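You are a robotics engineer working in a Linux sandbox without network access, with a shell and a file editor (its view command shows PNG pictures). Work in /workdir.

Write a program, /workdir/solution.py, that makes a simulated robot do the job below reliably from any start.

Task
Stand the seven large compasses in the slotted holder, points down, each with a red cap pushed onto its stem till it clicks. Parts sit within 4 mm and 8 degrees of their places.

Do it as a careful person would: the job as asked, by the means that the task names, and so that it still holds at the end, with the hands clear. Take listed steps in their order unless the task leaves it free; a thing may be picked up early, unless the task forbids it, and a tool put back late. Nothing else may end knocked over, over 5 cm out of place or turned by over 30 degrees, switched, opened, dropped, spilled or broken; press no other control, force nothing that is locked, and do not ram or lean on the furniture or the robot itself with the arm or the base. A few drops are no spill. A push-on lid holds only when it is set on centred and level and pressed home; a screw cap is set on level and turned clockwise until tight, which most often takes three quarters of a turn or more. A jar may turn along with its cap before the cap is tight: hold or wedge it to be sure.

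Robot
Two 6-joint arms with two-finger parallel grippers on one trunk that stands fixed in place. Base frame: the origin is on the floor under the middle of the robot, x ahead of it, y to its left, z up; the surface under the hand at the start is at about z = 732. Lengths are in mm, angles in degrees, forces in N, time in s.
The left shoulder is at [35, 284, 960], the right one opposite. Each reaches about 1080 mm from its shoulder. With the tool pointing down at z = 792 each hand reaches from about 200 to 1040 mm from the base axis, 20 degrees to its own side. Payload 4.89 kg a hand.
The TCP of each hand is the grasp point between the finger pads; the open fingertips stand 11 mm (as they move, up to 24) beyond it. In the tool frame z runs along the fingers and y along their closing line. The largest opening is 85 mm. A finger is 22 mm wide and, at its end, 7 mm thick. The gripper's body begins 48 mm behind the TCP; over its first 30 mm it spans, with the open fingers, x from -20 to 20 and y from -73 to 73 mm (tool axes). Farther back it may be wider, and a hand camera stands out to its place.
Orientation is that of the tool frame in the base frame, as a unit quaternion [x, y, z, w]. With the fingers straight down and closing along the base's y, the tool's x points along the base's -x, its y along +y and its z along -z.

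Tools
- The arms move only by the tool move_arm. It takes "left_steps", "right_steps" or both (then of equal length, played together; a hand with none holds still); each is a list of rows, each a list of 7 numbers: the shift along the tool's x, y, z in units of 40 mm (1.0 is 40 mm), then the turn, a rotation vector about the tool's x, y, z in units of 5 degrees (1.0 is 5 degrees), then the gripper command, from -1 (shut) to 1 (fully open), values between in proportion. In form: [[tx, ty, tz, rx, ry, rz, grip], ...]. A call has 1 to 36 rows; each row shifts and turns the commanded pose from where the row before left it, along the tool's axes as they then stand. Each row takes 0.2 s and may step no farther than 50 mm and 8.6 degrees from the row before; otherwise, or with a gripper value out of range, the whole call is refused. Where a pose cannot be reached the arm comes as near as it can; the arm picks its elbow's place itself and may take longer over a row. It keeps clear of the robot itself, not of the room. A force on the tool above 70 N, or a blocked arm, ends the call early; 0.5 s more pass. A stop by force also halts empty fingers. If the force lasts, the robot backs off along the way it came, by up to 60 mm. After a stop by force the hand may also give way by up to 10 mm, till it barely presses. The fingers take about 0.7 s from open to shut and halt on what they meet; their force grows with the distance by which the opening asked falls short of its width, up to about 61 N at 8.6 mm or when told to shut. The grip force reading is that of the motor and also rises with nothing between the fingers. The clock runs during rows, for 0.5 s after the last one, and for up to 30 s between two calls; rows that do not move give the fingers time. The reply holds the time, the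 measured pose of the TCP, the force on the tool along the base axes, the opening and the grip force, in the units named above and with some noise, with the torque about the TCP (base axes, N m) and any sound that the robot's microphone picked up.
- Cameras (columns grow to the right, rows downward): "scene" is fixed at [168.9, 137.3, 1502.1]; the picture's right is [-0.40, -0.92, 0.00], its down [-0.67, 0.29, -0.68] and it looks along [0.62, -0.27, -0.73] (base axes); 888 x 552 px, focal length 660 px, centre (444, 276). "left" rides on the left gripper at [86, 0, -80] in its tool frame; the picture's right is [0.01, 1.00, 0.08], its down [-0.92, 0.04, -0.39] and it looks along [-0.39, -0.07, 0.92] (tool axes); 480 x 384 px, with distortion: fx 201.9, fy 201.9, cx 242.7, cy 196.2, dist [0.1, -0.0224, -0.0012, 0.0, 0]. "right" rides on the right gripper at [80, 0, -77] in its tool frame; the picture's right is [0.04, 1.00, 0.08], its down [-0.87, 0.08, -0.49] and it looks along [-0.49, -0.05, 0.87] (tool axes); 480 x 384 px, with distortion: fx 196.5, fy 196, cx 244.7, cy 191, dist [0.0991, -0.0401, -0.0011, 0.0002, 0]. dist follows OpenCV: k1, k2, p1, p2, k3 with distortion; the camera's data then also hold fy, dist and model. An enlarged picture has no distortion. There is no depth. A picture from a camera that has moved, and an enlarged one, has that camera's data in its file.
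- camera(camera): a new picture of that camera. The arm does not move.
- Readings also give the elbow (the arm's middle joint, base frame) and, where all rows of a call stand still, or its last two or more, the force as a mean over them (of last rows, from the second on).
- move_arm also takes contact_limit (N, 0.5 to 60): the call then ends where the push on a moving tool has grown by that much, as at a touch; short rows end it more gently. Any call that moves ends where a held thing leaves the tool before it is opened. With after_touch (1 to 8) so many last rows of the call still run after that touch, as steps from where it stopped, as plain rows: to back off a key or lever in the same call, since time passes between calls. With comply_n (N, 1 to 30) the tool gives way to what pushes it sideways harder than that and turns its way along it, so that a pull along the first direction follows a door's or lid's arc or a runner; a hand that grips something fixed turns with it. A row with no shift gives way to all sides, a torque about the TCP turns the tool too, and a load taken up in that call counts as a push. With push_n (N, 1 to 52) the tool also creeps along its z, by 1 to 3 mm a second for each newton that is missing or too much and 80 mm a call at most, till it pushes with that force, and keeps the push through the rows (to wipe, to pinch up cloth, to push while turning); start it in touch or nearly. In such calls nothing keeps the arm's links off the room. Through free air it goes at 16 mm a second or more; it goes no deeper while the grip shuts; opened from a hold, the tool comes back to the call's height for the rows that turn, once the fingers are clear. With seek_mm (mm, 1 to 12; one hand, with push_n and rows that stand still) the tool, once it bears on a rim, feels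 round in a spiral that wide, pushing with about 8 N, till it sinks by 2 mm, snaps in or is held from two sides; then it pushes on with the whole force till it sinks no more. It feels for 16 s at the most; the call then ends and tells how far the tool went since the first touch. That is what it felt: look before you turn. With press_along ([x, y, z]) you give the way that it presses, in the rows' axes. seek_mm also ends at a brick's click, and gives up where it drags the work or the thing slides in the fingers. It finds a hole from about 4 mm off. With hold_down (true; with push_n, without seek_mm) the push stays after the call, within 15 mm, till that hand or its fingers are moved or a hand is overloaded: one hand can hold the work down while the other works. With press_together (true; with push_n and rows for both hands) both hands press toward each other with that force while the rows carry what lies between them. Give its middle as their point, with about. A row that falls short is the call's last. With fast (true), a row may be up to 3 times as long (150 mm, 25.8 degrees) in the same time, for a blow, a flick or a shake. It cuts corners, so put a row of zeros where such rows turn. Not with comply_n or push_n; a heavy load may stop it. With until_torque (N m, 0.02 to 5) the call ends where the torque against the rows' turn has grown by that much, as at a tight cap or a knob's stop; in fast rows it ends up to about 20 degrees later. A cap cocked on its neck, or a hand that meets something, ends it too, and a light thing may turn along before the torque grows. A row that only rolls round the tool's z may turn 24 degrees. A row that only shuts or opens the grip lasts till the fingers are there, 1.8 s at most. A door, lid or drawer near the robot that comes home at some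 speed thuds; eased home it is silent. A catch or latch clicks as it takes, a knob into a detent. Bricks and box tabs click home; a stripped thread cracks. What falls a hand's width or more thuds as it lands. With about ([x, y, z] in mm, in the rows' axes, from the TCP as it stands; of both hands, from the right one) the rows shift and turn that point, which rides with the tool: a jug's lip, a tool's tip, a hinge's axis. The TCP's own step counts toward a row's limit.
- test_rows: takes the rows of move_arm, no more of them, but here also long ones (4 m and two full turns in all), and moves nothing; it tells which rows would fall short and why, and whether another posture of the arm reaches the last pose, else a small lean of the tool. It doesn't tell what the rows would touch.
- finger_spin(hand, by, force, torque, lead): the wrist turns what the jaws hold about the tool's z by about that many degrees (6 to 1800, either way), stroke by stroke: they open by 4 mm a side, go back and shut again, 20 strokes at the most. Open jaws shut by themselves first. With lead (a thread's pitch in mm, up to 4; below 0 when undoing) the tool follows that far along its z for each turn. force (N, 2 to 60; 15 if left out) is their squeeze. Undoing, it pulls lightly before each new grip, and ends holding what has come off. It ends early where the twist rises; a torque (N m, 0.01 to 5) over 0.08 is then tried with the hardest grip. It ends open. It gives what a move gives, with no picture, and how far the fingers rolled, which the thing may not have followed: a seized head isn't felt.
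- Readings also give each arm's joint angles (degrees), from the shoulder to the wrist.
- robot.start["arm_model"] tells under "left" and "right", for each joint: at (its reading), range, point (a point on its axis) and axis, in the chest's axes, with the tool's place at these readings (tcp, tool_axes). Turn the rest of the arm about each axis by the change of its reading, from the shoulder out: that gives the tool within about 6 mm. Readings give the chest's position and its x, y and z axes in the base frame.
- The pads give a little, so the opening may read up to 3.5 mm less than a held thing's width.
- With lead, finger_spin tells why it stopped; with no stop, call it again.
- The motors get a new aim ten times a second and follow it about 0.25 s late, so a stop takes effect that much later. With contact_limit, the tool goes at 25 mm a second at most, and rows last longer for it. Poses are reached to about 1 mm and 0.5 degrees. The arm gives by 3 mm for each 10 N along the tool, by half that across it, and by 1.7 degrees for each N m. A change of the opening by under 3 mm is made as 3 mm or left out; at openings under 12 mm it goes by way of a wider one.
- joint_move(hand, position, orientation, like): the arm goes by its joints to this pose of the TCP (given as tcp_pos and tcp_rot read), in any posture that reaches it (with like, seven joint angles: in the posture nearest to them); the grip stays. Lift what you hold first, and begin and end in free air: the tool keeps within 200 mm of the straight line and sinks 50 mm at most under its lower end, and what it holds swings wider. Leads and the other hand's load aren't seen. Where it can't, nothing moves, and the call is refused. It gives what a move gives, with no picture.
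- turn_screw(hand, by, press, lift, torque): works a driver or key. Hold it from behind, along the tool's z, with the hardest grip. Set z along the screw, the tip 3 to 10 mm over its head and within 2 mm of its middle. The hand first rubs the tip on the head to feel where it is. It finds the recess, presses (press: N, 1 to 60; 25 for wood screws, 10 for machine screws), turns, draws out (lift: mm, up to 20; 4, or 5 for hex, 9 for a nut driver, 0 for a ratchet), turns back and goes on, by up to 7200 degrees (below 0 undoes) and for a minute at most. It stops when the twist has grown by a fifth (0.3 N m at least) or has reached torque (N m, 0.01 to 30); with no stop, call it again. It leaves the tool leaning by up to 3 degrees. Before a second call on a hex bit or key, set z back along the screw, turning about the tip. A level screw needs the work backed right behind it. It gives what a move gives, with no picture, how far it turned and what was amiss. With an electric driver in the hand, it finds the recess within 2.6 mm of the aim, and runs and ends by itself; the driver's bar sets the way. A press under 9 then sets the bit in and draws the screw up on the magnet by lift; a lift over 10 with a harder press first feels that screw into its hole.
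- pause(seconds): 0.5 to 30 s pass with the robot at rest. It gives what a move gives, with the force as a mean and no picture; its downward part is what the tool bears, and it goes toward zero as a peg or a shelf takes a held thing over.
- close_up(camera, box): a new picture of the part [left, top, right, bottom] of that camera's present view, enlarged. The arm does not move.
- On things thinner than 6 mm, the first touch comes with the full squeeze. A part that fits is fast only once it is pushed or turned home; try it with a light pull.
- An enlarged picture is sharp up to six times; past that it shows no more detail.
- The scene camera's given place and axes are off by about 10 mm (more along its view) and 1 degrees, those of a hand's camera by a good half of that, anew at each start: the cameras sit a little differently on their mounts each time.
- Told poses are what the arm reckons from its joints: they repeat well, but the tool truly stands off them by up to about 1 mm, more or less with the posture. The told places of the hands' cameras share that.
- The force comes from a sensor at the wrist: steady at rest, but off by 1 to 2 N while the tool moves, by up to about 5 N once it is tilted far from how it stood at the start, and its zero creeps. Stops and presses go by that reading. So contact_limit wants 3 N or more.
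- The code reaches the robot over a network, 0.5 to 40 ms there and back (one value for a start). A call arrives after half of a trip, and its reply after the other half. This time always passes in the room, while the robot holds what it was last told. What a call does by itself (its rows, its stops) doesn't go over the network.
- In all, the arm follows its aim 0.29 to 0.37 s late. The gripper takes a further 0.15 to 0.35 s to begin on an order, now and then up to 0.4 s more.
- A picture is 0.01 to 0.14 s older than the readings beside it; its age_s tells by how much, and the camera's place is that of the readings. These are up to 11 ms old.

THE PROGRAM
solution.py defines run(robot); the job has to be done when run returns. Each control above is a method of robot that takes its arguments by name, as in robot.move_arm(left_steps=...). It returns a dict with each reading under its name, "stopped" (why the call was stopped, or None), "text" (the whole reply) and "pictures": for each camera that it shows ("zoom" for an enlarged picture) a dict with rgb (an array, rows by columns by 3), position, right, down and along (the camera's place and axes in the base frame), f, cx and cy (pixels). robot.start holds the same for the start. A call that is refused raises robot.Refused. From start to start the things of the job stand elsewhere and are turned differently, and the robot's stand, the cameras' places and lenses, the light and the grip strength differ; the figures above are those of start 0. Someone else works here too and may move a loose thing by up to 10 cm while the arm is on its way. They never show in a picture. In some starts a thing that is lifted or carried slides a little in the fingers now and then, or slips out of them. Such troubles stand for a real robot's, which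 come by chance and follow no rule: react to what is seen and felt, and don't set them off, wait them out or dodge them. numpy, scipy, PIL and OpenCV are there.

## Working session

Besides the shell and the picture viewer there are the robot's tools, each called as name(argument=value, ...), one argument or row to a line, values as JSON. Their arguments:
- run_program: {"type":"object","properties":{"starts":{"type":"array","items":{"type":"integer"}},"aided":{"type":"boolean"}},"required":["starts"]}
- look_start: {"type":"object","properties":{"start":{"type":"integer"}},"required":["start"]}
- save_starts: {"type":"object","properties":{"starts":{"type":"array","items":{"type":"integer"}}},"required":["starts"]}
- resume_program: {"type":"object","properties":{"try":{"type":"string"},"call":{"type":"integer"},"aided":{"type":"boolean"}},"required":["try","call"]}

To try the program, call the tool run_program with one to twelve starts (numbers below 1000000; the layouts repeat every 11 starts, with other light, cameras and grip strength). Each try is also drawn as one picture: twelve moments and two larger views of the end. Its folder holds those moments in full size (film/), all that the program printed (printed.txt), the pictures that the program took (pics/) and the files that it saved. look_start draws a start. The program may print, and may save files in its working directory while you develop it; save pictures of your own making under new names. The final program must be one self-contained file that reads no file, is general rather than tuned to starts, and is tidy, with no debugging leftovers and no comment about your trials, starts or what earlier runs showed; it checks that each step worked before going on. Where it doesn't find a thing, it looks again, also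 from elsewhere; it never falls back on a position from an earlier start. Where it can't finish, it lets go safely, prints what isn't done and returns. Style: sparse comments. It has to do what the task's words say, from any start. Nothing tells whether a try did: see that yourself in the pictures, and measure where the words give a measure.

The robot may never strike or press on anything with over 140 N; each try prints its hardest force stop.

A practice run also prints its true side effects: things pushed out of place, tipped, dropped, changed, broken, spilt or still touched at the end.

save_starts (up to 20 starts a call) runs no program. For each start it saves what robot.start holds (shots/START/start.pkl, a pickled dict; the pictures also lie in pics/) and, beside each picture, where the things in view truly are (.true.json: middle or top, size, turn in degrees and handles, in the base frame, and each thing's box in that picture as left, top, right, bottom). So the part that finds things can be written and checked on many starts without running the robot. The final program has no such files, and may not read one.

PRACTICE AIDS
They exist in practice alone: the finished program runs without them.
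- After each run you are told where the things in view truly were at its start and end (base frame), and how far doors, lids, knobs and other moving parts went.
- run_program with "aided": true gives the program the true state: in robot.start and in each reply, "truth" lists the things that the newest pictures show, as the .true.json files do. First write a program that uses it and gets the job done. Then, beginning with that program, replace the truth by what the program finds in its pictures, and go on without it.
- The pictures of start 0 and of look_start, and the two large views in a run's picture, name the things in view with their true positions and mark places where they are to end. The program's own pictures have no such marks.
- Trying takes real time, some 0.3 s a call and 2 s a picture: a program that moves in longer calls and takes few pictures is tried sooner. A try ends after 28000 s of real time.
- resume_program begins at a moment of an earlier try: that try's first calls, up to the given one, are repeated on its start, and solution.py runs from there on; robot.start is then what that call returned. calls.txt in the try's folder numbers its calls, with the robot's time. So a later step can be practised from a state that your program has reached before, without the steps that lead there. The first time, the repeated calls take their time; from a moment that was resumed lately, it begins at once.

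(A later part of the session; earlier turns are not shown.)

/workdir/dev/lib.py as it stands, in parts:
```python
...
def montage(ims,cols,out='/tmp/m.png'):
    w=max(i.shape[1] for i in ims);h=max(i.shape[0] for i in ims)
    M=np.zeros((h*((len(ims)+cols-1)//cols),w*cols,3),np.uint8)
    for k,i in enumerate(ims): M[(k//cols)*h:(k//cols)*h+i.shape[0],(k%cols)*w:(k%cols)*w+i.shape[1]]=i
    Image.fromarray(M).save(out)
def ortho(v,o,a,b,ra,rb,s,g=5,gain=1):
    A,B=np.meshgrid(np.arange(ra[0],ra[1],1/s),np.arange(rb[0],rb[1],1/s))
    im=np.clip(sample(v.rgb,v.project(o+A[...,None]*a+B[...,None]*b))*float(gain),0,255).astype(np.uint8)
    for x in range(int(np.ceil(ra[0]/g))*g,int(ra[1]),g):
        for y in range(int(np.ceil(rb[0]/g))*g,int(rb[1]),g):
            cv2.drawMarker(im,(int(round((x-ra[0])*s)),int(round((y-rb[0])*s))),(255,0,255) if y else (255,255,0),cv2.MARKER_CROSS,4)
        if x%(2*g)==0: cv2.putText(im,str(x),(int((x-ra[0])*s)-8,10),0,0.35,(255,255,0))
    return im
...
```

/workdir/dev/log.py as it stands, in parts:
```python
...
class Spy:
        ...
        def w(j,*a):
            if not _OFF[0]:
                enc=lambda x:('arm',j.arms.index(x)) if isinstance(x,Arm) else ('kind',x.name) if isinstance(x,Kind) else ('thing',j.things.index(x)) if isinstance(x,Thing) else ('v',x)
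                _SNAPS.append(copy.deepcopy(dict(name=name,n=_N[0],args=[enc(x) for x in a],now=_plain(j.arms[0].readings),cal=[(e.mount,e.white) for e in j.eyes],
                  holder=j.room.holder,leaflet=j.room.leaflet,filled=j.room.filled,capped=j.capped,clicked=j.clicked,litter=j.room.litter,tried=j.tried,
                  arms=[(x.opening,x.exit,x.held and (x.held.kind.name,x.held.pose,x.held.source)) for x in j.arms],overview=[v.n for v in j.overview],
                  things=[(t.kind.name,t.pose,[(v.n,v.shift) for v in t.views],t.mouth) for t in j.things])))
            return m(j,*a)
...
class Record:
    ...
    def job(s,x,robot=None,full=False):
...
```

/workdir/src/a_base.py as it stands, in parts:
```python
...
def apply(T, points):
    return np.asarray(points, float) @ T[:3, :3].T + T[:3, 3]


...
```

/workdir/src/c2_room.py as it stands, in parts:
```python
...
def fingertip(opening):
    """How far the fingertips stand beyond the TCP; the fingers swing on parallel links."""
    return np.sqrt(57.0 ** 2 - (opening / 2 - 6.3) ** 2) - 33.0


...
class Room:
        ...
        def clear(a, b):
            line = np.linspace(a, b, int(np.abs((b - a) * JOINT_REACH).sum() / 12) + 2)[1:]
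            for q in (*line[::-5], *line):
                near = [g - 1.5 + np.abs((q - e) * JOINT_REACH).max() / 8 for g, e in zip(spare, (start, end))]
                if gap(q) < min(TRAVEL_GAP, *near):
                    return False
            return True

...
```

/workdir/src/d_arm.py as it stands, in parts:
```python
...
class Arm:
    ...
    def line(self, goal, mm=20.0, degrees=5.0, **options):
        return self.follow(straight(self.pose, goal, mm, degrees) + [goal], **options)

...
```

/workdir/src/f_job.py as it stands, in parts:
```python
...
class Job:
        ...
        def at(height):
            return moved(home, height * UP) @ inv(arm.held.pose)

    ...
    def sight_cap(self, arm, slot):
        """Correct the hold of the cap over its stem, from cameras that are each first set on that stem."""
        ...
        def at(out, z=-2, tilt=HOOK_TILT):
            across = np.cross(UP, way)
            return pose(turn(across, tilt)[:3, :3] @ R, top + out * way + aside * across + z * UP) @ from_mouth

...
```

```bash
cd /workdir && sed -n 371,720p src/f_job.py
```

```text
            for T, q in arm.aims(place, target)[:5] if norm(place - arm.chain.base) < 1150 else ():
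                if arm.eye.preview(T).sees(sights, 30).all() and self.room.gap(arm, q, arm.span) > TRAVEL_GAP:
                    found.append((T, place, arm.balls(q)))
                    break
        return found

    def bring(self, arm, kind, hold, slot):
        """Carry the thing to just over its place, with the free hand's camera watching from the side.

        Gives the thing's pose when it is home.
        """
        watcher, top = self.other(arm), self.room.seat(slot)[:3, 3]
        sights = top + np.outer((-HEAD_LENGTH + 1, -20, 50, 75) if kind is COMPASSES else (-24, -2, 11, 13), UP)
        others = self.room.standing(top).hide
        if watcher.opening < OPEN:
            watcher.jaws(OPEN)
        posts = [post for post in self.posts(watcher, sights) if kind is COMPASSES or not others(post[1], 2 * sights - post[1]).any()]
        plans = []
        for cost, _, home in self.planner.seatings(arm, kind, hold, slot):
            tool = home @ inv(hold)
            near = moved(tool, (kind.hover - kind.rest) * UP)
            swept = np.vstack([arm.balls(arm.chain.solve(T)) for T in (tool, near)])
            screens = arm.screens(np.zeros(3), near, round(kind.width)) + [others]
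            front = top + 3 * unit(flat(tool[:3, 2])) + np.outer(range(12, 31, 2), UP)
            lines = [unit(top - arm.eye.preview(near).eye) * (2 if kind is CAPS else 0.3)]
            scene = self.scene.preview().eye
            if not any(s(scene, sights).any() for s in screens):
                lines.append(0.5 * unit(top - scene))
            plans.append((cost + min(uncertainty(lines), 50), home, None))
            for T, place, balls in posts:
                if not any(s(place, sights).any() for s in screens) and ball_gap(balls, swept) > 50:
                    line = unit(top - place) * 250 * norm(flat(top - place)) / norm(top - place) ** 2
                    covered = np.mean(np.any([s(place, front) for s in screens], 0))
                    moves = norm(T[:3, 3] - watcher.pose[:3, 3]) > 1
                    plans.append((cost + uncertainty([*lines, line]) + 3 * covered + moves, home, T))
        if not plans:
            raise Setback("the place can't be reached with this hold")
        plans.sort(key=lambda plan: plan[0])
        home = plans[0][1]
        self.travel(arm, moved(home, (kind.hover - kind.rest) * UP) @ inv(hold))
        for cost, _, T in [plan for plan in plans if plan[1] is home][:8]:
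            if T is None or norm(T[:3, 3] - watcher.pose[:3, 3]) < 1 or self.reach(watcher, T):
                break
        log("bring", cost, plans[0][0], len(posts), len(plans), watcher.eye.preview().eye - top, arm.pose[:3, 2])
        return home

    # ---- compasses

    def sight_compass(self, arm, slot):
        """Correct the hold of the compass over its slot, from all cameras, each checked against the slots it sees."""
        mouth = apply(self.room.holder, [SLOT_X[slot], 0, 1])
        line = apply(arm.pose @ arm.held.pose, np.outer([-20, -50, -90, -140], UP))
        views = self.close_ups([*line, mouth], 14, [e for e in self.eyes if e is not arm.eye])
        for view in views:
            if fit(SLOTS, self.room.holder, [view], [0.01] * 6)[1][0] > 0.5:
                view.slack = 0.05
            else:
                view.shift = np.zeros(3)
        views += self.close_ups(line, 14, [arm.eye], line[:2])
        T = self.find_held(arm, views, lambda T: fit_compass(T, views, [3, 3, 3, 5, 5, 5]))
        spin = untwist(inv(arm.pose @ arm.held.pose) @ T)[5]
        arm.held.pose = inv(arm.pose) @ T @ turn(UP, -spin / 2)  # its turn about the stem shows least well

    def stand(self, arm, slot):
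        """Put the held compass into the slot."""
        home = self.bring(arm, COMPASSES, arm.held.pose, slot)
        entry = COMPASS_LENGTH - HEAD_LENGTH

        def at(height):
            return moved(home, height * UP) @ inv(arm.held.pose)

        for attempt in range(8):
            self.sight_compass(arm, slot)
            off = inv(moved(home, COMPASSES.hover * UP)) @ arm.pose @ arm.held.pose
            log("  off", apply(off, -145 * UP)[:2], untwist(off))
            if max(norm(apply(off, -145 * UP)[:2]), norm(untwist(off)[3:] * [1, 1, 0.6])) < 1.5 + 0.2 * attempt:
                arm.exit = [at(COMPASSES.hover)]
                self.checked(arm, arm.line(at(entry + 3), 5, 2))
                way = straight(at(entry + 3), at(entry - 25), 1.2, 2), straight(at(entry - 25), at(5), 4, 2) + straight(at(5), at(-2), 0.8, 2)
                for poses in way:
                    if arm.follow(poses, contact_limit=3.5 + 0.2 * attempt)["stopped"]:
                        break
                height = arm.pose[2, 3] - at(0)[2, 3]
                log("  down", height, arm.force)
                if height < 3.5 or arm.width < 2.5:
                    self.room.filled[slot] = True
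                    self.release(arm)
                    return self.inspect(slot)
            self.correct(arm, at(COMPASSES.hover))
            arm.exit = []
        raise Setback("the compass does not go into its slot")

    # ---- caps

    def read_mouth(self, cap):
        """Turn the cap's pose so that its mouth is toward -z, if its last pictures tell which end is open."""
        for view in cap.views:
            T, (share,) = fit(CAP, cap.pose, [view], [1, 1, 1, 1, 1, 0.01], 1.5)
            end, facing, hole = mouth_evidence(T, view)
            if share > 0.7 and (hole > 0.25 and facing > 0.3 or hole < 0.06 and facing > 0.55):
                cap.mouth -= end * (2 if hole > 0.25 else -1)
        if cap.mouth < 0:
            cap.pose, cap.mouth = cap.pose @ turn(EX, 180), -cap.mouth
        return cap.mouth > 0

    def find_mouth(self, cap):
        """Look into the cap's ends from ever other places till it is clear which of them is open; tells if it is."""
        tried = []
        for arm in sorted(self.arms, key=lambda a: norm(cap.middle - a.chain.base)) * 2:
            if cap.mouth or self.read_mouth(cap):
                return True
            ways = [heading(a, e) for a in range(0, 360, 15) for e in (35, 45, 55, 75)]
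            ways = [w for w in ways if abs(w @ cap.pose[:3, 2]) > 0.5 and all(angle(w, t) > 25 for t in tried)]
            places = [cap.middle + w * d for w in ways for d in (200, 270, 340)]
            eye = arm.eye.preview().eye
            places.sort(key=lambda p: norm(p - eye) + norm(p - cap.middle) - 2500 * min(0.75, abs(unit(p - cap.middle) @ cap.pose[:3, 2])))
            if self.vantage(arm, places, cap.middle, cap.ends + 2 * UP):
                tried.append(arm.eye.preview().eye - cap.middle)
                self.refresh(cap)
        return self.read_mouth(cap)

    def sight_cap(self, arm, slot):
        """Correct the hold of the cap over its stem, from cameras that are each first set on that stem."""
        arm.held.pose, stem = gripped(arm.held.pose), self.room.seat(slot)
        T = arm.pose @ arm.held.pose
        sights = [*apply(stem, np.outer([-14, -3], UP)), mouth(T)]
        views = self.close_ups([apply(stem, -34 * UP), apply(T, 5 * UP)], 10, sights=sights)
        views = [view for view in views if anchor(HEAD, stem, view, 7)]
        if views:
            stem, _ = fit(HEAD, stem, views, [0.01, 0.01, 0.01, 1, 1, 4], 1.5)
            stem, shares = fit(HEAD[:2], stem, views, [0.01] * 6, 0.7)
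            log("  stem", [v.camera.name[0] for v in views], shares, untwist(inv(self.room.seat(slot)) @ stem)[3:], [v.shift for v in views])
            views = [v for v, share in zip(views, shares) if share > 0.5]
        for view in views:
            view.slack = 0.02

        def refine(T):
            across = 2
            for own in (v for v in views if v.camera is arm.eye):
                hold, across = inv(own.tool) @ T, 0.01
                hold[1, 3] = pads_middle(own, arm.span) + own.shift @ own.tool[:3, 1]
                T = own.tool @ hold
            return fit(CAP, T, views, [across, 3, 3, 6, 0.01, 0.01])

        arm.held.pose = inv(arm.pose) @ self.find_held(arm, views, refine)
        keep(views, [(HEAD, stem), (CAP, arm.pose @ arm.held.pose)])

    def hook(self, arm, slot, aside):
        """Hang the tilted cap's rim over the stem, draw the stem to the end of its play and right the cap; tells if it went on."""
        top, R = self.room.seat(slot)[:3, 3], upright(arm.pose @ arm.held.pose)[:3, :3]
        hold = arm.held.pose
        from_mouth = pose(p=CAP_LENGTH / 2 * UP) @ inv(hold)

        def at(out, z=-2, tilt=HOOK_TILT):
            across = np.cross(UP, way)
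            return pose(turn(across, tilt)[:3, :3] @ R, top + out * way + aside * across + z * UP) @ from_mouth

        for way in np.array([-EY, EX, -EX, EY]) @ self.room.holder[:3, :3].T:
            rating = self.planner.rate(arm, [at(2), at(4 - HOOK_REACH), at(0, -4, 0)], arm.span)
            if rating and not np.delete(rating[1] & self.room.filled, slot).any():
                break
        else:
            raise Setback("no room to tilt the cap")
        self.checked(arm, arm.line(at(2, 2), 4, 4))
        free, out = arm.force, -6.5
        arm.exit = [at(0, 10, 0)]
        self.checked(arm, arm.steer([arm.pose, at(2), at(out)]))
        while out > -HOOK_REACH and (arm.force - free) @ way < HOOK_FORCE and (top - mouth(arm.pose @ hold)) @ way < STEM_PLAY:
            self.checked(arm, arm.steer([at(out), at(out - 1.5)]))
            out -= 1.5
        log("  drag", way @ self.room.holder[:3, :3], aside, out, (mouth(arm.pose @ hold) - top) @ self.room.holder[:3, :3], arm.force - free)
        self.checked(arm, arm.steer([at(out), at(out + 3, -3, 5), at(0, -4, 0)]))
        log("  hook", (mouth(arm.pose @ hold) - top) @ self.room.holder[:3, :3], arm.force - free)
        return self.press(arm, slot, hold, free)

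    def press(self, arm, slot, hold, free):
        """Push the cap down till it clicks, then ease off; tells if it is on the stem.

        Only the last few millimetres take force, so a cap that goes on resisting higher up has missed the stem.
        """
        top, stuck = self.room.seat(slot)[2, 3], 0
        for _ in range(30):
            height, force = mouth(arm.pose @ hold)[2] - top, (arm.force - free)[2]
            on = self.capped[slot] or self.clicked[slot] or height < -12
            stuck += force > 7 and not on
            self.clicked[slot] |= self.capped[slot] and force > PRESS_FORCE
            if self.clicked[slot] or force > PRESS_FORCE or height < -23 or stuck > 2 * (height < -2.5):
                break
            reply = self.checked(arm, arm.nudge(-np.clip((PRESS_FORCE + 5 - force) / 7, 1, 3 if on or force < 7 else 2) * UP))
            self.clicked[slot] = "snap" in reply["text"]
            log("   press", height, arm.force - free, arm.width)
        while (arm.force - free)[2] > 4:
            self.checked(arm, arm.nudge(max(1, (arm.force - free)[2] / 5) * UP))
        return on

    def cap_on(self, arm, slot):
        """Push the held cap onto the stem in that slot."""
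        self.bring(arm, CAPS, arm.held.pose, slot)
        hover = self.room.seat(slot)[:3, 3] + CAPS.hover * UP
        asides, holds = itertools.cycle((0, 0.9, -0.9, 0, 1.8, -1.8)), []
        for _ in range(12):
            self.sight_cap(arm, slot)
            T = arm.pose @ arm.held.pose
            log("  off", T[:3, 3] - hover, angle(T[:3, 2], UP))
            if holds and norm((mouth(arm.held.pose) - mouth(holds[0]))[::2]) > 3.5:
                raise Setback("the cap has shifted in the fingers")
            if norm(T[:3, 3] - hover) < 3 and angle(T[:3, 2], UP) < 4:
                holds.append(arm.held.pose)
                if self.hook(arm, slot, next(asides)):
                    self.capped[slot] = True
                    self.release(arm)
                    return self.inspect(slot)
                self.withdraw(arm)
            else:
                self.correct(arm, pose(upright(T)[:3, :3], hover) @ inv(arm.held.pose))
        raise Setback("the cap does not go onto its stem")

    def press_home(self, slot):
        """Press a cap that has not clicked from above, with the shut fingers."""
        ways = [(seating[0] + (90 - lean) / 20, arm, hold) for lean in (90, 65, 45) for hold in [under_fingers(lean)]
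                for arm in self.arms for seating in self.planner.seatings(arm, CAPS, hold, slot)[:1]]
        if not ways:
            raise Setback("a cap can't be reached to press it home")
        _, arm, hold = min(ways, key=lambda way: way[0])
        arm.jaws(0)
        self.bring(arm, CAPS, hold, slot)
        arm.exit = [arm.pose]
        self.press(arm, slot, hold, arm.force)
        self.withdraw(arm)
        self.inspect(slot)

    def square_up(self, slot):
        """Turn a compass square with its slot, by pinching the flat faces of its head from above."""
        opening, ways = 28, []
        for arm, yaw, lean in itertools.product(self.arms, (0, 180), range(-24, 25, 8)):
            head = self.room.seat(slot) @ pose(p=-42 * UP) @ turn(UP, yaw) @ turn(EY, 180 + lean)
            tool, above = (head @ pose(p=(out - fingertip(12)) * UP) for out in (5, -60))
            rating = self.planner.rate(arm, [tool, above], opening)
            if rating and not np.delete(rating[1], slot).any():
                ways.append((rating[0] + abs(lean) / 10, arm, tool, above))
        if not ways:
            raise Setback("a compass can't be reached to turn it square")
        _, arm, tool, above = min(ways, key=lambda way: way[0])
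        arm.jaws(opening)
        self.travel(arm, above)
        arm.exit = [above]
        self.checked(arm, arm.line(tool, 3, contact_limit=4))
        arm.jaws(9)
        log("square", slot, arm.name, arm.width, arm.force)
        arm.jaws(opening)
        self.squared[slot] = True
        self.withdraw(arm)

    # ---- the whole

    def wanting(self, kind):
        """The slots that are ready for a thing of that kind."""
        return np.flatnonzero(~self.room.filled if kind is COMPASSES else self.room.filled & ~self.capped)

    def steps(self, thing):
        """The ways to fit the thing; if there is no straight one, those by way of a better place on the table."""
        kind, slots = thing.kind, self.wanting(thing.kind)
        grasps = self.grasps(thing, kind.fitting) if kind is COMPASSES or self.find_mouth(thing) else []
        return self.wary.fittings(thing, [g for g in grasps[:24] if g.cost < 20], slots) or [
            Step(thing, grasp, slot, grasp.cost + 10, indices(grasp.crowded), False)
            for grasp in self.grasps(thing, kind.moving + kind.fitting)[:40] for slot in slots]

    def fit_one(self, *kinds):
        """Fit a thing of the first of these kinds of which one can be taken."""
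        firsts = (first_step([step for thing in self.loose(kind) for step in self.steps(thing)]) for kind in kinds)
        step = next(filter(None, firsts), None)
        if step is None:
            raise Setback("no part is found that can be taken")
        arm = step.grasp.arm
        log("PLAN" if step.direct else "MOVE", step.thing.middle, arm.name, step.grasp.style, step.grasp.cost, step.cost, "slot", step.slot)
        self.take(step.thing, step.grasp)
        if not step.direct:
            self.put_down(arm)
        elif step.thing.kind is COMPASSES:
            self.stand(arm, step.slot)
        else:
            self.cap_on(arm, step.slot)

    def progress(self):
        return self.room.filled.sum() + self.capped.sum() + self.clicked.sum()

    def work(self, idle):
        """Go on step by step till all caps are on or several steps in a row have brought nothing.

        The caps wait for the last compass, unless that has been sought in vain for some rounds.
        """
        filled, history = self.room.filled, []
        self.take_stock(COMPASSES, np.sum(~filled))
        self.take_stock(CAPS, np.sum(~self.capped))
        while not self.clicked.all() and history.count(self.progress()) < 3:
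            history.append(self.progress())
            self.room.litter = LITTER_HEIGHT - 10 * filled.all()
            if np.any(self.capped & ~self.clicked):
                self.press_home(np.argmax(self.capped & ~self.clicked))
            elif filled.all() or idle > 2:
                self.fit_one(COMPASSES, CAPS)
            else:
                self.fit_one(COMPASSES)

    def clear_hands(self):
        for arm in self.arms:
            if arm.held and arm.width < 2.5:
                arm.held = None
            self.withdraw(arm)
        for arm in sorted(self.arms, key=lambda a: a.held is not None):
            if arm.held:
                self.put_down(arm)
            self.travel(arm, arm.home)
            arm.jaws(OPEN)

    def run(self):
        best, idle, trouble = 0, 0, "the holder was not found"
        for attempt in itertools.count() if self.get_bearings() else ():
            try:
                if attempt:
                    self.clear_hands()
                    self.inspect_holder()
                    self.clear_hands()
                if np.all(self.clicked & ~self.askew) or idle > PATIENCE:
                    break
                if self.clicked.all():
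                    for slot in np.flatnonzero(self.askew):
                        self.square_up(slot)
                else:
                    self.overview = self.look_round(idle) if attempt else self.overview
                    self.work(idle)
            except (Setback, self.robot.Refused) as setback:
                trouble = setback
                log("SETBACK", setback, [f.name for f in traceback.extract_tb(setback.__traceback__)])
                if idle > PATIENCE + 2:
                    break
            best, idle = max(best, self.progress()), 0 if self.progress() > best else idle + 1
        if np.all(self.clicked & ~self.askew):
            print("Done: seven compasses stand in the holder, each with its cap clicked on.")
        else:
            print(f"Not done: {np.sum(~self.room.filled)} slots are empty, {np.sum(~self.clicked)} caps are not clicked on "
                  f"and {np.sum(self.askew)} compasses stand askew ({trouble}).")


def run(robot):
    Job(robot).run()
```

```bash
cd /workdir && cat build.sh && cat dev/ed.py && cat dev/lib.py && cat dev/full.py && cat dev/sum.sh && cat dev/press.py && cat dev/exp10.py && ls dev runs | head -120
```

```text
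#!/bin/bash
cd /workdir; cat src/*.py dev/log.py dev/${1:-full}.py > solution.py; python -m pyflakes solution.py 2>/dev/null | head; python -c "import ast;ast.parse(open('solution.py').read())"
def sub(fn,a,b,n=1):
    fn='/workdir/'+(fn if '/' in fn else 'src/'+fn+'.py'); s=open(fn).read(); assert s.count(a)>=1,(fn,a); open(fn,'w').write(s.replace(a,b) if n==0 else s.replace(a,b,n))
def cut(fn,start,end,new):
    fn='/workdir/'+(fn if '/' in fn else 'src/'+fn+'.py'); s=open(fn).read(); i=s.index(start); k=s.index(end,i) if end else len(s); open(fn,'w').write(s[:i]+new+s[k:])
import glob,json,os,sys,time,pickle
from PIL import Image
for f in sorted(glob.glob('/workdir/src/*.py')): exec(compile(open(f).read(),f,'exec'))
np.set_printoptions(precision=2,suppress=True,linewidth=170)
def loadpic(f):
    d=json.load(open(f[:-4]+'.json')); d['rgb']=np.array(Image.open(f).convert('RGB')); return d
exec(open("/workdir/dev/log.py").read()); _OFF[0]=True
def montage(ims,cols,out='/tmp/m.png'):
    w=max(i.shape[1] for i in ims);h=max(i.shape[0] for i in ims)
    M=np.zeros((h*((len(ims)+cols-1)//cols),w*cols,3),np.uint8)
    for k,i in enumerate(ims): M[(k//cols)*h:(k//cols)*h+i.shape[0],(k%cols)*w:(k%cols)*w+i.shape[1]]=i
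    Image.fromarray(M).save(out)
def ortho(v,o,a,b,ra,rb,s,g=5,gain=1):
    A,B=np.meshgrid(np.arange(ra[0],ra[1],1/s),np.arange(rb[0],rb[1],1/s))
    im=np.clip(sample(v.rgb,v.project(o+A[...,None]*a+B[...,None]*b))*float(gain),0,255).astype(np.uint8)
    for x in range(int(np.ceil(ra[0]/g))*g,int(ra[1]),g):
        for y in range(int(np.ceil(rb[0]/g))*g,int(rb[1]),g):
            cv2.drawMarker(im,(int(round((x-ra[0])*s)),int(round((y-rb[0])*s))),(255,0,255) if y else (255,255,0),cv2.MARKER_CROSS,4)
        if x%(2*g)==0: cv2.putText(im,str(x),(int((x-ra[0])*s)-8,10),0,0.35,(255,255,0))
    return im
def cams_of(tag):
    ms,table,H=pickle.load(open(f'/workdir/dev/cal{tag}.pkl','rb')); cs=[]
    for n,(m,w) in zip(('left','right','scene'),ms):
        c=Camera(n);c.mount=m;c.white=w;cs.append(c)
    return (*cs,table,H)
def tri(obs):
    A=np.zeros((3,3));b=np.zeros(3)
    for v,uv in obs:
        d=v.rays(uv);M=np.eye(3)-np.outer(d,d);A+=M;b+=M@v.eye
    return np.linalg.solve(A,b)
def overlay(v,items,gain=1.3):
    im=np.clip(v.rgb*float(gain),0,255).astype(np.uint8)
    for shape,T in items:
        p,n,t=outline(shape,T,v)
        for x,y in np.round(v.project(apply(T,p))).astype(int): im[y,x]=(0,255,0)
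    return im
def cal_of(fn):
    ms,H=pickle.load(open(fn,'rb'))[:2]; cs={}
    for n,(m,w) in zip(('scene','right','left'),ms):
        c=Camera(n);c.mount=m;c.white=w;cs[n]=c
    return cs,H
def bracket_of(shot,name):
    st=pickle.load(open(f'/workdir/shots/{shot}/start.pkl','rb'))
    return inv(pose(Rotation.from_quat(st[name+'_tcp_rot']).as_matrix(),st[name+'_tcp_pos']))@View(Camera(name),st['pictures'][name]).told
def bearings(run,n=11):
    fn=f'/tmp/bear_{run}.pkl'
    cs={k:Camera(k) for k in('scene','left','right')}
    fs=[f for f in sorted(glob.glob(f'/workdir/runs/{run}/pics/*.png')) if 'zoom' not in f and '/000_' not in f][:n]
    views=[View(cs[f[:-4].split('_')[-1]],loadpic(f)) for f in fs]
    for c in cs.values(): balance(c,[v for v in views if v.camera is c],732)
    table,tracks=calibrate(views,732); H=find_holder(views,table)[1]
    front=np.mean([t[0][2] for _,t in tracks],0)-H[:3,3]; H=H@turn(UP,180*(front@H[:3,1]<0))
    return views,table,H
def pics_at(run,call,n=3):
    """picture files of the last n picture calls up to that call number"""
    L=[l.split() for l in open(f'/workdir/runs/{run}/calls.txt') if l[0].isdigit() or l.strip()[0].isdigit()]
    idx=[int(l[0]) for l in L if l[-1] in('camera','close_up')]
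    fs=sorted([f for f in glob.glob(f'/workdir/runs/{run}/pics/*.png') if '/000_' not in f],key=lambda f:int(os.path.basename(f).split('_')[0]))
    return [f for i,f in zip(idx,fs) if i<=call][-n:]
def run(robot):
    _START[0]=robot.start
    job=Job(Spy(robot))
    try: job.run()
    except Exception: print(traceback.format_exc()[-600:]); log(traceback.format_exc())
    dump(); log('real',time.time()-_N[2])
#!/bin/bash
for d in $(ls -d /workdir/runs/$1_* | sort -V); do echo "== $(basename $d) $(tail -1 $d/log.txt) hooks $(grep -c 's   hook' $d/log.txt) moves $(grep -c MOVE $d/log.txt) $(cut -c1-60 $d/printed.txt | head -1)"; grep SETBACK $d/log.txt | sed 's/\[run.* \([a-z_]* [a-z_]*\)\]/[\1]/; s/SETBACK//' | cut -c1-130 | head -${2:-6}; done
import re,glob,sys
for f in sorted(glob.glob(f'runs/{sys.argv[1]}_*/log.txt')):
    print(f); s=''
    for l in open(f):
        w=l.replace('[',' ').replace(']',' ').split()
        if len(w)<3: continue
        if w[2]=='take' and w[3]=='cap':
            if s: print(s)
            s=f'{w[0]} {w[4][0]} {w[5]},{w[6]} d{w[11]}'
        if w[2]=='drag': s+=f' |D {w[7]} {w[9]} F{w[12]}'
        if w[2]=='hook': s+=f' H {w[5]}:{float(w[8]):.0f}'
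        if w[2]=='press': s+=f' {float(w[6]):.0f}' if float(w[3])>-12 else f' {float(w[3]):.0f}:{float(w[6]):.0f}'
        if 'snap' in l: s+=' *'
    print(s)
def run(robot):
    rec=Record(RUN); x=rec.at(CALL,'sight_cap'); now=_plain(robot.start)
    job,(arm,slot)=rec.job(x,Spy(robot)); job.arms[0].readings.update(now)
    top=job.room.seat(slot)[:3,3]; H=job.room.holder; other=job.other(arm)
    try:
      for n,(sg,lim,e0,d) in enumerate([(-1,7,2,0),(1,7,2,0),(-1,7,2,1),(1,7,2,1),(-1,7,2,-1),(1,7,2,-1),(1,7,1,0),(-1,7,3,0)]):
        job.sight_cap(arm,slot); hold=arm.held.pose; log('hold',hold[:3,3],hold[:3,2],'yaw',true_yaw(job,slot))
        mouth=lambda: apply(arm.pose@hold,-10.5*UP)
        u=sg*unit(flat(arm.pose[:3,1])); v=np.cross(UP,u); B=np.array([u,v,UP])
        R0=upright(arm.pose@hold)[:3,:3]
        def at(e,z,th): return pose(turn(v,th)[:3,:3]@R0,top+e*u+z*UP+d*v)@pose(p=[0,0,10.5])@inv(hold)
        arm.line(at(e0,2,14),4,4); f0=arm.force; log('TRY',sg,e0,d)
        arm.steer([arm.pose,at(e0,-2,14)]); last=e0; s=[]
        for e in (-6.5,-8,-9.5,-11,-12.5,-14,-15.5,-17):
            arm.steer([at(last,-2,14),at(e,-2,14)]); last=e; F=B@(arm.force-f0); s+=['%.1f,%.1f:%.0f,%.0f'%(*(B@(mouth()-top))[::2],*F[::2])]
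            if F[0]>lim: break
        log('   drag',*s)
        arm.steer([at(last,-2,14),at(last+3,-3,5),at(0,-4,0)]); log('   END',B@(mouth()-top),B@(arm.force-f0))
        arm.shift(9*UP,3); arm.line(at(0,10,0),4)
    except Exception: log(traceback.format_exc())
    log('real',time.time()-_N[2])
dev:
cal0.pkl
ed.py
exp1.py
exp10.py
exp2.py
exp3.py
exp4.py
exp5.py
exp6.py
exp7.py
exp8.py
exp9.py
expbase.py
full.py
lib.py
log.py
mont.py
plantest.py
press.py
src_ctx2
src_ctx3
src_ctx4
sum.sh
survey.py

runs:
002_start2
003_start0
004_start1
004_start10
004_start2
004_start3
005_start0
006_start0
007_start0
008_start0
009_start0
009_start1
009_start2
009_start4
010_start0
011_start0
012_start0
013_start0
014_start0
015_start0
016_start0
017_start0
018_start0
019_start0
020_start0
020_start1
021_start0
021_start1
021_start2
021_start4
022_start0
023_start10
023_start3
023_start5
023_start6
023_start7
023_start8
023_start9
024_start11
024_start12
024_start13
024_start14
024_start15
024_start16
025_start15
026_start15
027_start15
028_start13
029_start13
030_start13
030_start15
030_start17
030_start18
030_start19
030_start20
030_start21
```

```bash
cd /workdir && cat dev/log.py && cat dev/plantest.py && dev/sum.sh 030 12; df -h /workdir | tail -1; grep -h "square" runs/030_*/log.txt
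```

```text
import time, pickle, traceback, glob, os, json
np.set_printoptions(precision=2,suppress=True,linewidth=250)
_N=[0,0,time.time(),0]
_CALLS={}; _TRUTH={}; _SNAPS=[]; _OFF=[False]
def _f(x):
    if isinstance(x,(float,np.floating)): return '%.2f'%x if abs(x)<100 else '%.0f'%x
    if isinstance(x,(list,tuple)): return '['+' '.join(_f(y) for y in x)+']'
    if isinstance(x,np.ndarray): return _f(x.tolist())
    return str(x)
def log(*a):
    if _OFF[0]: return _OFF[0]==2 or print(*[_f(x) for x in a])
    with open('log.txt','a') as f: print('c%d %ds'%(_N[0],_N[3]),*[_f(x) for x in a],file=f)
def _plain(r): return {k:v for k,v in r.items() if k not in('pictures','arm_model','text','truth')}
class Spy:
    def __init__(s,robot): s._r=robot; s.start=robot.start; s.Refused=robot.Refused; s.now=_plain(robot.start)
    def __getattr__(s,k):
        def call(**kw):
            r=getattr(s._r,k)(**kw); _N[0]+=1
            _N[3]=r.get('time_s',_N[3]); s.now.update(_plain(r))
            if r.get('truth'): _TRUTH[_N[0]]=r['truth']
            if k in('camera','close_up'): _CALLS[_N[0]]=(k,kw.get('camera'),dict(s.now))
            extra=[l for l in r['text'].split('\n') if not l.startswith(('left','right','chest','time','taken')) and 'times; it has' not in l and 'as much as was asked' not in l]
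            if extra: log('   TEXT',extra)
            return r
        return call
def keep(views,items):
    from PIL import Image
    ims=[]
    for v in views:
        im=np.clip(v.rgb*1.3,0,255).astype(np.uint8)
        for shape,T in items:
            p,n,t=outline(shape,T,v)
            for x,y in np.round(v.project(apply(T,p))).astype(int): im[y,x]=(0,255,0)
        if im.shape[0]!=384:
            im=im[84:468,204:684] if v.f[0]>3500 else cv2.resize(im,(618,384),interpolation=cv2.INTER_AREA)[:,69:549]
        ims.append(im)
    if ims and _OFF[0]!=2: Image.fromarray(np.hstack(ims)).save(('/tmp/' if _OFF[0] else '')+'k%04d.jpg'%_N[0],quality=90)
_KINDS={'compass':COMPASSES,'cap':CAPS}
def _wrap():
    f=Eye._view
    def _view(s,p):
        v=f(s,p); v.n=_N[0]; return v
    Eye._view=_view
    g=Room.furnish
    def furnish(s,h,l): s.leaflet=l; g(s,h,l)
    Room.furnish=furnish
    def snap(name):
        m=getattr(Job,name)
        def w(j,*a):
            if not _OFF[0]:
                enc=lambda x:('arm',j.arms.index(x)) if isinstance(x,Arm) else ('kind',x.name) if isinstance(x,Kind) else ('thing',j.things.index(x)) if isinstance(x,Thing) else ('v',x)
                _SNAPS.append(copy.deepcopy(dict(name=name,n=_N[0],args=[enc(x) for x in a],now=_plain(j.arms[0].readings),cal=[(e.mount,e.white) for e in j.eyes],
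                  holder=j.room.holder,leaflet=j.room.leaflet,filled=j.room.filled,capped=j.capped,clicked=j.clicked,litter=j.room.litter,tried=j.tried,
                  arms=[(x.opening,x.exit,x.held and (x.held.kind.name,x.held.pose,x.held.source)) for x in j.arms],overview=[v.n for v in j.overview],
                  things=[(t.kind.name,t.pose,[(v.n,v.shift) for v in t.views],t.mouth) for t in j.things])))
            return m(j,*a)
        setattr(Job,name,w)
    for name in 'sight_cap sight_compass glance inspect refresh identify fit_one put_down bring work cap_on stand press_home'.split(): snap(name)
_wrap()
def true_near(p,name='compass'):
    L=[t for n in sorted(_TRUTH)[-3:] for t in _TRUTH[n] if name in t['name']]
    return min(L[::-1],key=lambda t:round(norm(flat(np.array(t['centre'])-p))/10)) if L else None
def true_yaw(job,slot):
    t=true_near(job.room.seat(slot)[:3,3]); H=job.room.holder
    return t and (t['yaw']-np.degrees(np.arctan2(H[1,0],H[0,0]))+90)%180-90
def dump(): pickle.dump(_TRUTH,open('truth.pkl','wb')); pickle.dump((_CALLS,_SNAPS,{k:v for k,v in _START[0].items() if k!='truth'}),open('snaps.pkl','wb'))
_START=[None]
def loadpic(f):
    from PIL import Image
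    d=json.load(open(f[:-4]+'.json')); d['rgb']=np.array(Image.open(f).convert('RGB')); return d
class Record:
    def __init__(s,run):
        s.calls,s.snaps,s.start=pickle.load(open(f'/workdir/runs/{run}/snaps.pkl','rb'))
        fs=sorted([f for f in glob.glob(f'/workdir/runs/{run}/pics/*.png') if '/000_' not in f],key=lambda f:int(os.path.basename(f).split('_')[0]))
        s.files=dict(zip(sorted(s.calls),fs)); s.n=0
    class Refused(Exception): pass
    def close_up(s,camera,box):
        n=s.n+1
        while n in s.calls:
            if s.calls[n][1]==camera: _N[0]=n; return {'pictures':{'zoom':loadpic(s.files[n])}}
            n+=1
        raise LookupError('no picture of '+camera)
    def view(s,j,n,shift=np.zeros(3)):
        j.arms[0].readings.update(s.calls[n][2])
        v=next(e for e in j.eyes if e.name==s.calls[n][1])._view(loadpic(s.files[n])); v.n=n
        v.screens=j.screens(v.eye); v.shift=shift; return v
    def at(s,n,name=None): return next(x for x in s.snaps if x['n']>=n and name in(None,x['name']))
    def job(s,x,robot=None,full=False):
        if robot: robot.start=s.start
        j=Job(robot or s); s.n=x['n']
        for e,(m,w) in zip(j.eyes,x['cal']): e.mount,e.white=m,w
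        j.room.furnish(x['holder'],x['leaflet']); j.room.filled[:]=x['filled']; j.capped[:]=x['capped']; j.clicked[:]=x['clicked']; j.room.litter=x['litter']
        j.tried=x['tried']
        j.things=[Thing(_KINDS[k],T,[s.view(j,*v) for v in vs] if full else [],m) for k,T,vs,m in x['things']]
        if full: j.overview=[s.view(j,n) for n in x['overview']]
        for a,(o,e,h) in zip(j.arms,x['arms']): a.opening,a.exit,a.held=o,e,h and Held(_KINDS[h[0]],*h[1:])
        j.arms[0].readings.update(x['now'])
        return j,[{'arm':j.arms,'kind':_KINDS,'thing':j.things}[t][v] if t!='v' else v for t,v in x['args']]
    def play(s,x,full=False):
        j,a=s.job(x,full=full)
        try: return j,getattr(j,x['name'])(*a)
        except (Setback,LookupError,AttributeError) as e:
            if isinstance(e,AttributeError) and 'move_arm' not in str(e): raise
            log('EXC',repr(e)); return j,e
exec(open('/workdir/dev/lib.py').read())
def setup(k):
    rec=Record(('021' if k in(0,1,2,4) else '023')+f'_start{k}'); return rec.job(rec.at(0,'fit_one'),full=True)[0]
if __name__=='__main__':
  for k in map(int,sys.argv[1:]):
    j=setup(k); out=[f'== {k}']; t0=time.time(); _OFF[0]=2
    for t in j.loose(CAPS): t.pose=j.settle(CAPS,t.pose,t.views,.5)[0]
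    def take(t,g):
        j.things.remove(t); g.arm.held=Held(t.kind,inv(g.tool)@t.pose,g.tool); out.append('| %d:%s%s %.1f'%(t.middle[0],g.arm.name[0],str(g.style).replace(', None','').replace(' ',''),g.cost))
        g.arm.readings.update({g.arm.name+'_tcp_pos':g.tool[:3,3],g.arm.name+'_grip_width':t.kind.width})
    def stand(arm,slot):
        out.append('s%d %.1f'%(slot,j.planner.seatings(arm,arm.held.kind,arm.held.pose,slot)[0][0]))
        (j.room.filled if arm.held.kind is COMPASSES else j.capped)[slot]=True; arm.held=None
    def put_down(arm):
        t1=time.time(); T=next(j.wary.layings(arm,bare_spots(j.overview,j.room,j.things),j.wanting(arm.held.kind)),None)
        if T is None: raise Setback('no laying')
        t=Thing(arm.held.kind,T@arm.held.pose); yaw=np.degrees(np.arctan2(*t.pose[1::-1,2])); t.pose=lying(t.kind,flat(t.middle)+(j.room.table+(6 if t.kind is COMPASSES else 4.5))*UP,yaw)
        out.append('LAY %d,%d,%d (%ds)'%(*t.ends[0,:2],yaw,time.time()-t1)); j.things.append(t); arm.held=None
    j.take,j.stand,j.cap_on,j.put_down,j.find_mouth=take,stand,stand,put_down,lambda c:True
    for kind in (COMPASSES,CAPS):
      try:
        for _ in range(16*(kind.name in os.environ['K'])):
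            if j.loose(kind): j.fit_one(kind)
      except Setback as e: out.append('\n  STUCK %s '%e+_f([t.middle.round() for t in j.loose(kind)]))
      j.room.filled[:]=True; j.things=j.loose(CAPS); j.room.litter=18; out.append('\n  ')
    print(' '.join(out),'t',round(time.time()-t0))
== 030_start13 c832 1432s real 1305 hooks 14 moves 6 Done: seven compasses stand in the holder, each with its cap
c467 878s  no room to tilt the cap [cap_on hook]
== 030_start15 c1098 1656s real 1381 hooks 11 moves 6 Not done: 0 slots are empty, 2 caps are not clicked on and 1
c184 315s  no room for the fingers [fit_one take]
c335 531s  the cap is no longer where it was [w refresh]
c601 938s  the cap has shifted in the fingers [w cap_on]
c707 1105s  no room for the fingers [fit_one take]
c800 1246s  no room for the fingers [fit_one take]
c857 1324s  the cap is no longer where it was [w refresh]
c911 1397s  no room for the fingers [fit_one take]
c967 1475s  the cap is no longer where it was [w refresh]
c1021 1548s  no room for the fingers [fit_one take]
c1076 1621s  the cap is no longer where it was [w refresh]
== 030_start17 c119 190s   held [r] [0.86] [0.83] [-0.65 -1.72 -0.10 2.75 -0.83 0.70] hooks 0 moves 1 
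== 030_start18 c1196 1849s real 1803 hooks 0 moves 26 Not done: 1 slots are empty, 7 caps are not clicked on and 0
== 030_start19 c626 1032s real 911 hooks 9 moves 1 Done: seven compasses stand in the holder, each with its cap
== 030_start20 c774 1354s real 1206 hooks 14 moves 5 Done: seven compasses stand in the holder, each with its cap
== 030_start21 c615 1075s real 957 hooks 8 moves 2 Done: seven compasses stand in the holder, each with its cap
/dev/vda        252G  5.1G   77G   7% /
c790 1372s square 0 right 11.50 [-1.20 -1.00 4.10]
c796 1386s square 1 right 11.50 [-1.00 -0.80 0.50]
c802 1401s square 6 right 11.50 [-1.10 -0.40 0.60]
c748 1323s square 3 right 11.60 [0.60 0.90 0.60]
c578 1018s square 0 left 11.70 [0.40 -1.20 -0.30]
c585 1041s square 6 right 11.70 [-0.50 -0.50 0.60]
```

```bash
cd /workdir && python dev/press.py 030 | cut -c1-260
```

```text
runs/030_start13/log.txt
c328 r 38,0 d1.86 |D -9.50 8.69 F-5.40 H -3.61:2 10 0 -0 -13:0 -16:4 * -17:8
c356 r 38,0 d1.98 |D -11.00 9.28 F-3.90 H -4.66:2 5 -0 0 -14:-0 * -17:4
c385 r 38,0 d2.12 |D -12.50 10.05 F-5.30 H -4.09:4 0 1 0 -14:0 -17:5 * -18:9
c420 r 25,0 d2.38 |D -12.50 8.63 F-9.20 H -2.92:2 3 8 0 0 -15:2 * -17:6
c454 l 12,0 d2.12
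c539 l 38,0 d1.26 |D -11.00 9.57 F-4.60 H -2.35:3 5 10 |D -11.00 8.82 F-5.20 H -4.28:-1 0 -0 0 -14:1 -17:5 * -17:8
c583 l 0,0 d1.90
c599 l 38,0 d0.85 |D -9.50 -0.46 F0.00 H -0.26:6 12 |D -9.50 -1.30 F0.70 H -0.00:6 10 |D -9.50 0.97 F-1.30 H -0.16:6 9 |D -9.50 -0.26 F-0.30 H -0.28:6 10 |D -11.00 -2.34 F-0.40 H 0.00:4 9 |D -11.00 1.27 F0.00 H -0.17:6 10 |D -12.50 -1.12 F0.00 H -4.01:0 0 0 0 
c715 r -20,0 d1.54
c732 l 25,0 d1.94 |D -11.00 9.33 F-4.90 H -3.10:0 4 6 0 -13:0 -16:4 * -17:7
runs/030_start15/log.txt
c411 r 38,0 d1.30 |D -12.50 9.85 F-6.90 H -3.95:4 9 1 0 -13:1 -16:6 * -17:12
c445 r 38,0 d1.94 |D -12.50 10.99 F-3.30 H -4.50:3 5 3 1 -14:0 -17:6 * -17:14
c481 r 38,0 d1.28 |D -12.50 9.65 F-6.80 H -3.88:0 7 0 1 -13:1 -16:6 -17:13 * -17:18
c517 l 25,0 d1.84 |D -12.50 10.05 F-7.00 H 0.27:6 11 |D -9.50 0.59 F-0.90 H 0.14:7 12 |D -11.00 8.21 F-7.00 H -0.29:7 10 |D -8.00 0.57 F1.30 H -0.23:8 |D -11.00 2.09 F-0.20 H -0.11:8 |D -12.50 -0.09 F1.50 H -0.74:6 10
c675 r 38,0 d1.41 |D -11.00 8.26 F-6.10 H -4.12:3 1 1 1 -14:3 -17:8 * -17:14
c765 r 38,0 d1.52 |D -12.50 10.92 F-3.40 H -2.56:5 10 0 1 -12:1 -15:4 -16:10 -16:17 * -17:21
runs/030_start17/log.txt

runs/030_start18/log.txt

runs/030_start19/log.txt
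c291 r 38,0 d2.02 |D -11.00 9.13 F-0.70 H 0.76:8 |D -11.00 9.70 F0.60 H 0.63:8 |D -11.00 5.27 F0.00 H -3.91:0 4 7 7 8 6 -13:6 -16:10 * -16:13
c371 r 38,0 d2.73 |D -11.00 7.60 F-1.20 H -4.61:0 1 3 2 -13:1 -16:4 -16:8 -17:12 -17:17 * -17:19
c409 r 38,0 d2.33 |D -9.50 5.63 F-0.20 H -3.31:-0 2 3 3 3 -14:4 -17:9 -17:13 * -17:15
c444 r 38,0 d2.33 |D -9.50 6.27 F1.60 H -3.60:-0 -0 -0 0 -13:0 -16:3 -16:8 -16:12 * -17:15
c480 r 38,0 d2.07 |D -11.00 7.69 F0.40 H -4.88:-0 -0 0 0 -14:1 -16:5 -16:9 * -17:12
c518 r 38,0 d2.16 |D -9.50 6.05 F0.50 H -4.03:-1 -0 -0 -0 -13:-0 -16:4 -16:7 -16:11 * -16:14
c555 r -20,0 d2.63
c573 r 38,0 d2.57 |D -11.00 6.53 F0.30 H -4.52:0 0 1 0 -14:1 -16:5 * -17:7
runs/030_start20/log.txt
c354 l 38,0 d3.25 |D -9.50 6.51 F-11.20 H -3.67:-1 -1 -0 -0 -13:-0 -16:4 -16:9 -16:15 * -17:19
c390 r 38,0 d1.84 |D -8.00 4.25 F-10.00 H 0.44:14 |D -8.00 4.83 F-9.60 H -4.79:-1 3 10 16 21 |D -11.00 6.69 F-10.40 H -4.06:0 2 10 15 21 |D -11.00 6.50 F-12.20 H -4.26:-0 4 7 0 -14:2 -16:8 -16:17 -17:25 * -17:31
c478 l 38,0 d3.07 |D -11.00 6.26 F-13.60 H -3.68:-1 -0 -0 -0 -12:-0 -15:4 -16:8 -17:14 -17:19 -17:24 -16:28 -16:33 * -17:37
c520 r 38,0 d1.59 |D -11.00 6.10 F-10.70 H -3.71:-0 -0 3 9 1 -15:6 -16:14 -16:18 -16:25 * -17:31
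c560 r 38,0 d1.71 |D -12.50 8.02 F-9.10 H -0.01:10 |D -12.50 7.09 F-11.20 H 0.10:8 |D -12.50 6.96 F-10.30 H -3.93:1 7 2 4 -12:1 -16:8 -16:14 -16:20 -16:28 -16:31 * -16:36
c629 r 38,0 d1.47 |D -11.00 8.66 F-7.10 H 0.21:8 |D -11.00 6.09 F-10.50 H 0.04:10 |D -12.50 6.37 F-11.10 H -4.48:0 -0 0 0 -14:2 -16:6 -16:12 -16:17 * -16:23
c691 r 38,0 d0.95 |D -11.00 6.98 F-9.40 H -4.08:0 1 0 0 -13:1 -16:6 -16:14 -17:21 -17:28 * -17:34
runs/030_start21/log.txt
c247 r 38,0 d1.94 |D -12.50 7.49 F-12.90 H -3.99:0 3 3 4 -12:3 -15:6 * -17:12
c280 l 38,0 d2.21 |D -11.00 6.43 F-14.90 H -4.30:0 0 0 1 -13:1 -16:6 * -17:10
c316 r 38,0 d1.80 |D -11.00 6.23 F-10.70 H -4.96:0 0 1 0 -13:0 * -16:5
c349 r 38,0 d2.03 |D -11.00 6.13 F-10.80 H -3.62:0 0 1 1 -13:1 -16:7 * -16:10
c382 r 38,0 d2.17 |D -11.00 6.28 F-9.90 H -4.82:1 0 1 1 -14:3 -16:8 * -16:13
c418 r 0,0 d4.01
c435 r 38,0 d2.64 |D -12.50 6.52 F-12.00 H -5.13:-0 0 0 1 -14:3 -16:8 * -16:13
c471 r -20,0 d3.34
c492 l 38,0 d1.91 |D -9.50 -0.94 F0.20 H 0.13:7 11 |D -11.00 -2.01 F1.30 H -3.57:-1 -1 0 0 -12:-1 -15:3 -16:8 * -17:10
```

```bash
cd /workdir && cat > /tmp/t1.py <<'E'
exec(open('/workdir/dev/lib.py').read())
_OFF[0]=2
pm=pads_middle; got=[]
def pads_middle(v,o):
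    r=pm(v,o); got.append(r); return r
ft=fit; last=[None]
def fit(shape,T,views,*a):
    r=ft(shape,T,views,*a); last[0]=([v.camera.name[0] for v in views],r[1]); return r
for k in (13,15,19,20,21):
    rec=Record(f'030_start{k}'); out={'left':[],'right':[]}
    for x in rec.snaps:
        if x['name']=='cap_on': out[('right','left')[x['args'][0][1]]].append('|')
        if x['name']=='sight_cap':
            got.clear(); j,a=rec.job(x)
            try: j.sight_cap(*a)
            except Exception as e: pass
            n=a[0].name; s=dict(zip(*last[0])).get(n[0],np.nan)
            out[n].append('%.1f(%.0f)'%(got[0],s*10) if got else '-')
    for n in out: print(k,n,' '.join(out[n]))
E
python /tmp/t1.py
```

```text
13 left | 0.5(8) 0.5(10) 0.5(10) | -0.5(5) 1.8(5) | 0.5(10) -0.4(10) 1.8(5) 1.8(5) 1.8(5) 1.8(7) 1.8(4) 1.8(7) 0.5(10) -0.4(10) | 0.5(7)
13 right | -0.4(10) | -0.4(8) | -0.4(10) | -0.4(9)
15 left | 0.3(4) -0.5(7) -0.5(8) 0.4(9) -0.5(10) -1.2(7) -1.2(7) 0.4(9)
15 right | -2.0(9) | -2.0(7) -2.0(8) | -2.1(8) | -2.0(8) | -1.9(9)
19 left 
19 right | 0.2(9) -3.5(2) -2.4(3) -2.4(3) -3.5(2) 0.2(10) -3.2(3) -2.4(7) | -0.8(5) | 0.2(6) 0.2(9) | 0.2(10) | 0.2(7) 0.2(8) | 0.2(9) | -0.9(8)
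20 left | -1.0(4) | -1.0(4)
20 right | -1.6(4) 2.1(3) -1.6(8) 2.1(2) -1.6(7) 2.1(2) -1.6(7) 2.1(2) -1.5(2) -1.5(3) | 0.9(3) | -1.5(5) -1.5(5) -1.5(6) -1.5(3) | -1.5(5) -1.5(5) -1.5(6) -1.5(8) | -1.5(9)
21 left | -0.9(10) | 0.1(7) 2.5(2) -0.9(10) 3.5(2) -0.8(10) 0.1(9)
21 right | 0.5(9) | 0.5(10) | 0.4(9) | 0.5(8) | 0.5(8)
```

```bash
cd /workdir && cat > /tmp/t2.py <<'E'
exec(open('/workdir/dev/lib.py').read())
_OFF[0]=2
pm=pads_middle; ims=[]
def pads_middle(v,o):
    r=pm(v,o); w=copy.copy(v); w.shift=np.zeros(3)
    im=ortho(w,apply(v.tool,[11,0,fingertip(o)]),v.tool[:3,1],-v.tool[:3,2],(-22,22),(-12,32),11,g=50,gain=2.2)
    for y in (r-o/2,r+o/2): cv2.line(im,(int((y+22)*11),0),(int((y+22)*11),60),(0,255,0),1); cv2.line(im,(int((y+22)*11),250),(int((y+22)*11),280),(0,255,0),1)
    cur[0]=im; return r
cur=[None]
for k,n in ((20,535),(20,575),(20,705),(19,305),(15,530),(13,610)):
    rec=Record(f'030_start{k}'); x=rec.at(n,'sight_cap'); j,a=rec.job(x); j.sight_cap(*a); ims.append(cur[0])
montage(ims,3)
E
python /tmp/t2.py
```

```text
Traceback (most recent call last):
  File "/tmp/t2.py", line 11, in <module>
    rec=Record(f'030_start{k}'); x=rec.at(n,'sight_cap'); j,a=rec.job(x); j.sight_cap(*a); ims.append(cur[0])
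                                   ~~~~~~^^^^^^^^^^^^^^^
  File "<string>", line 88, in at
StopIteration
```

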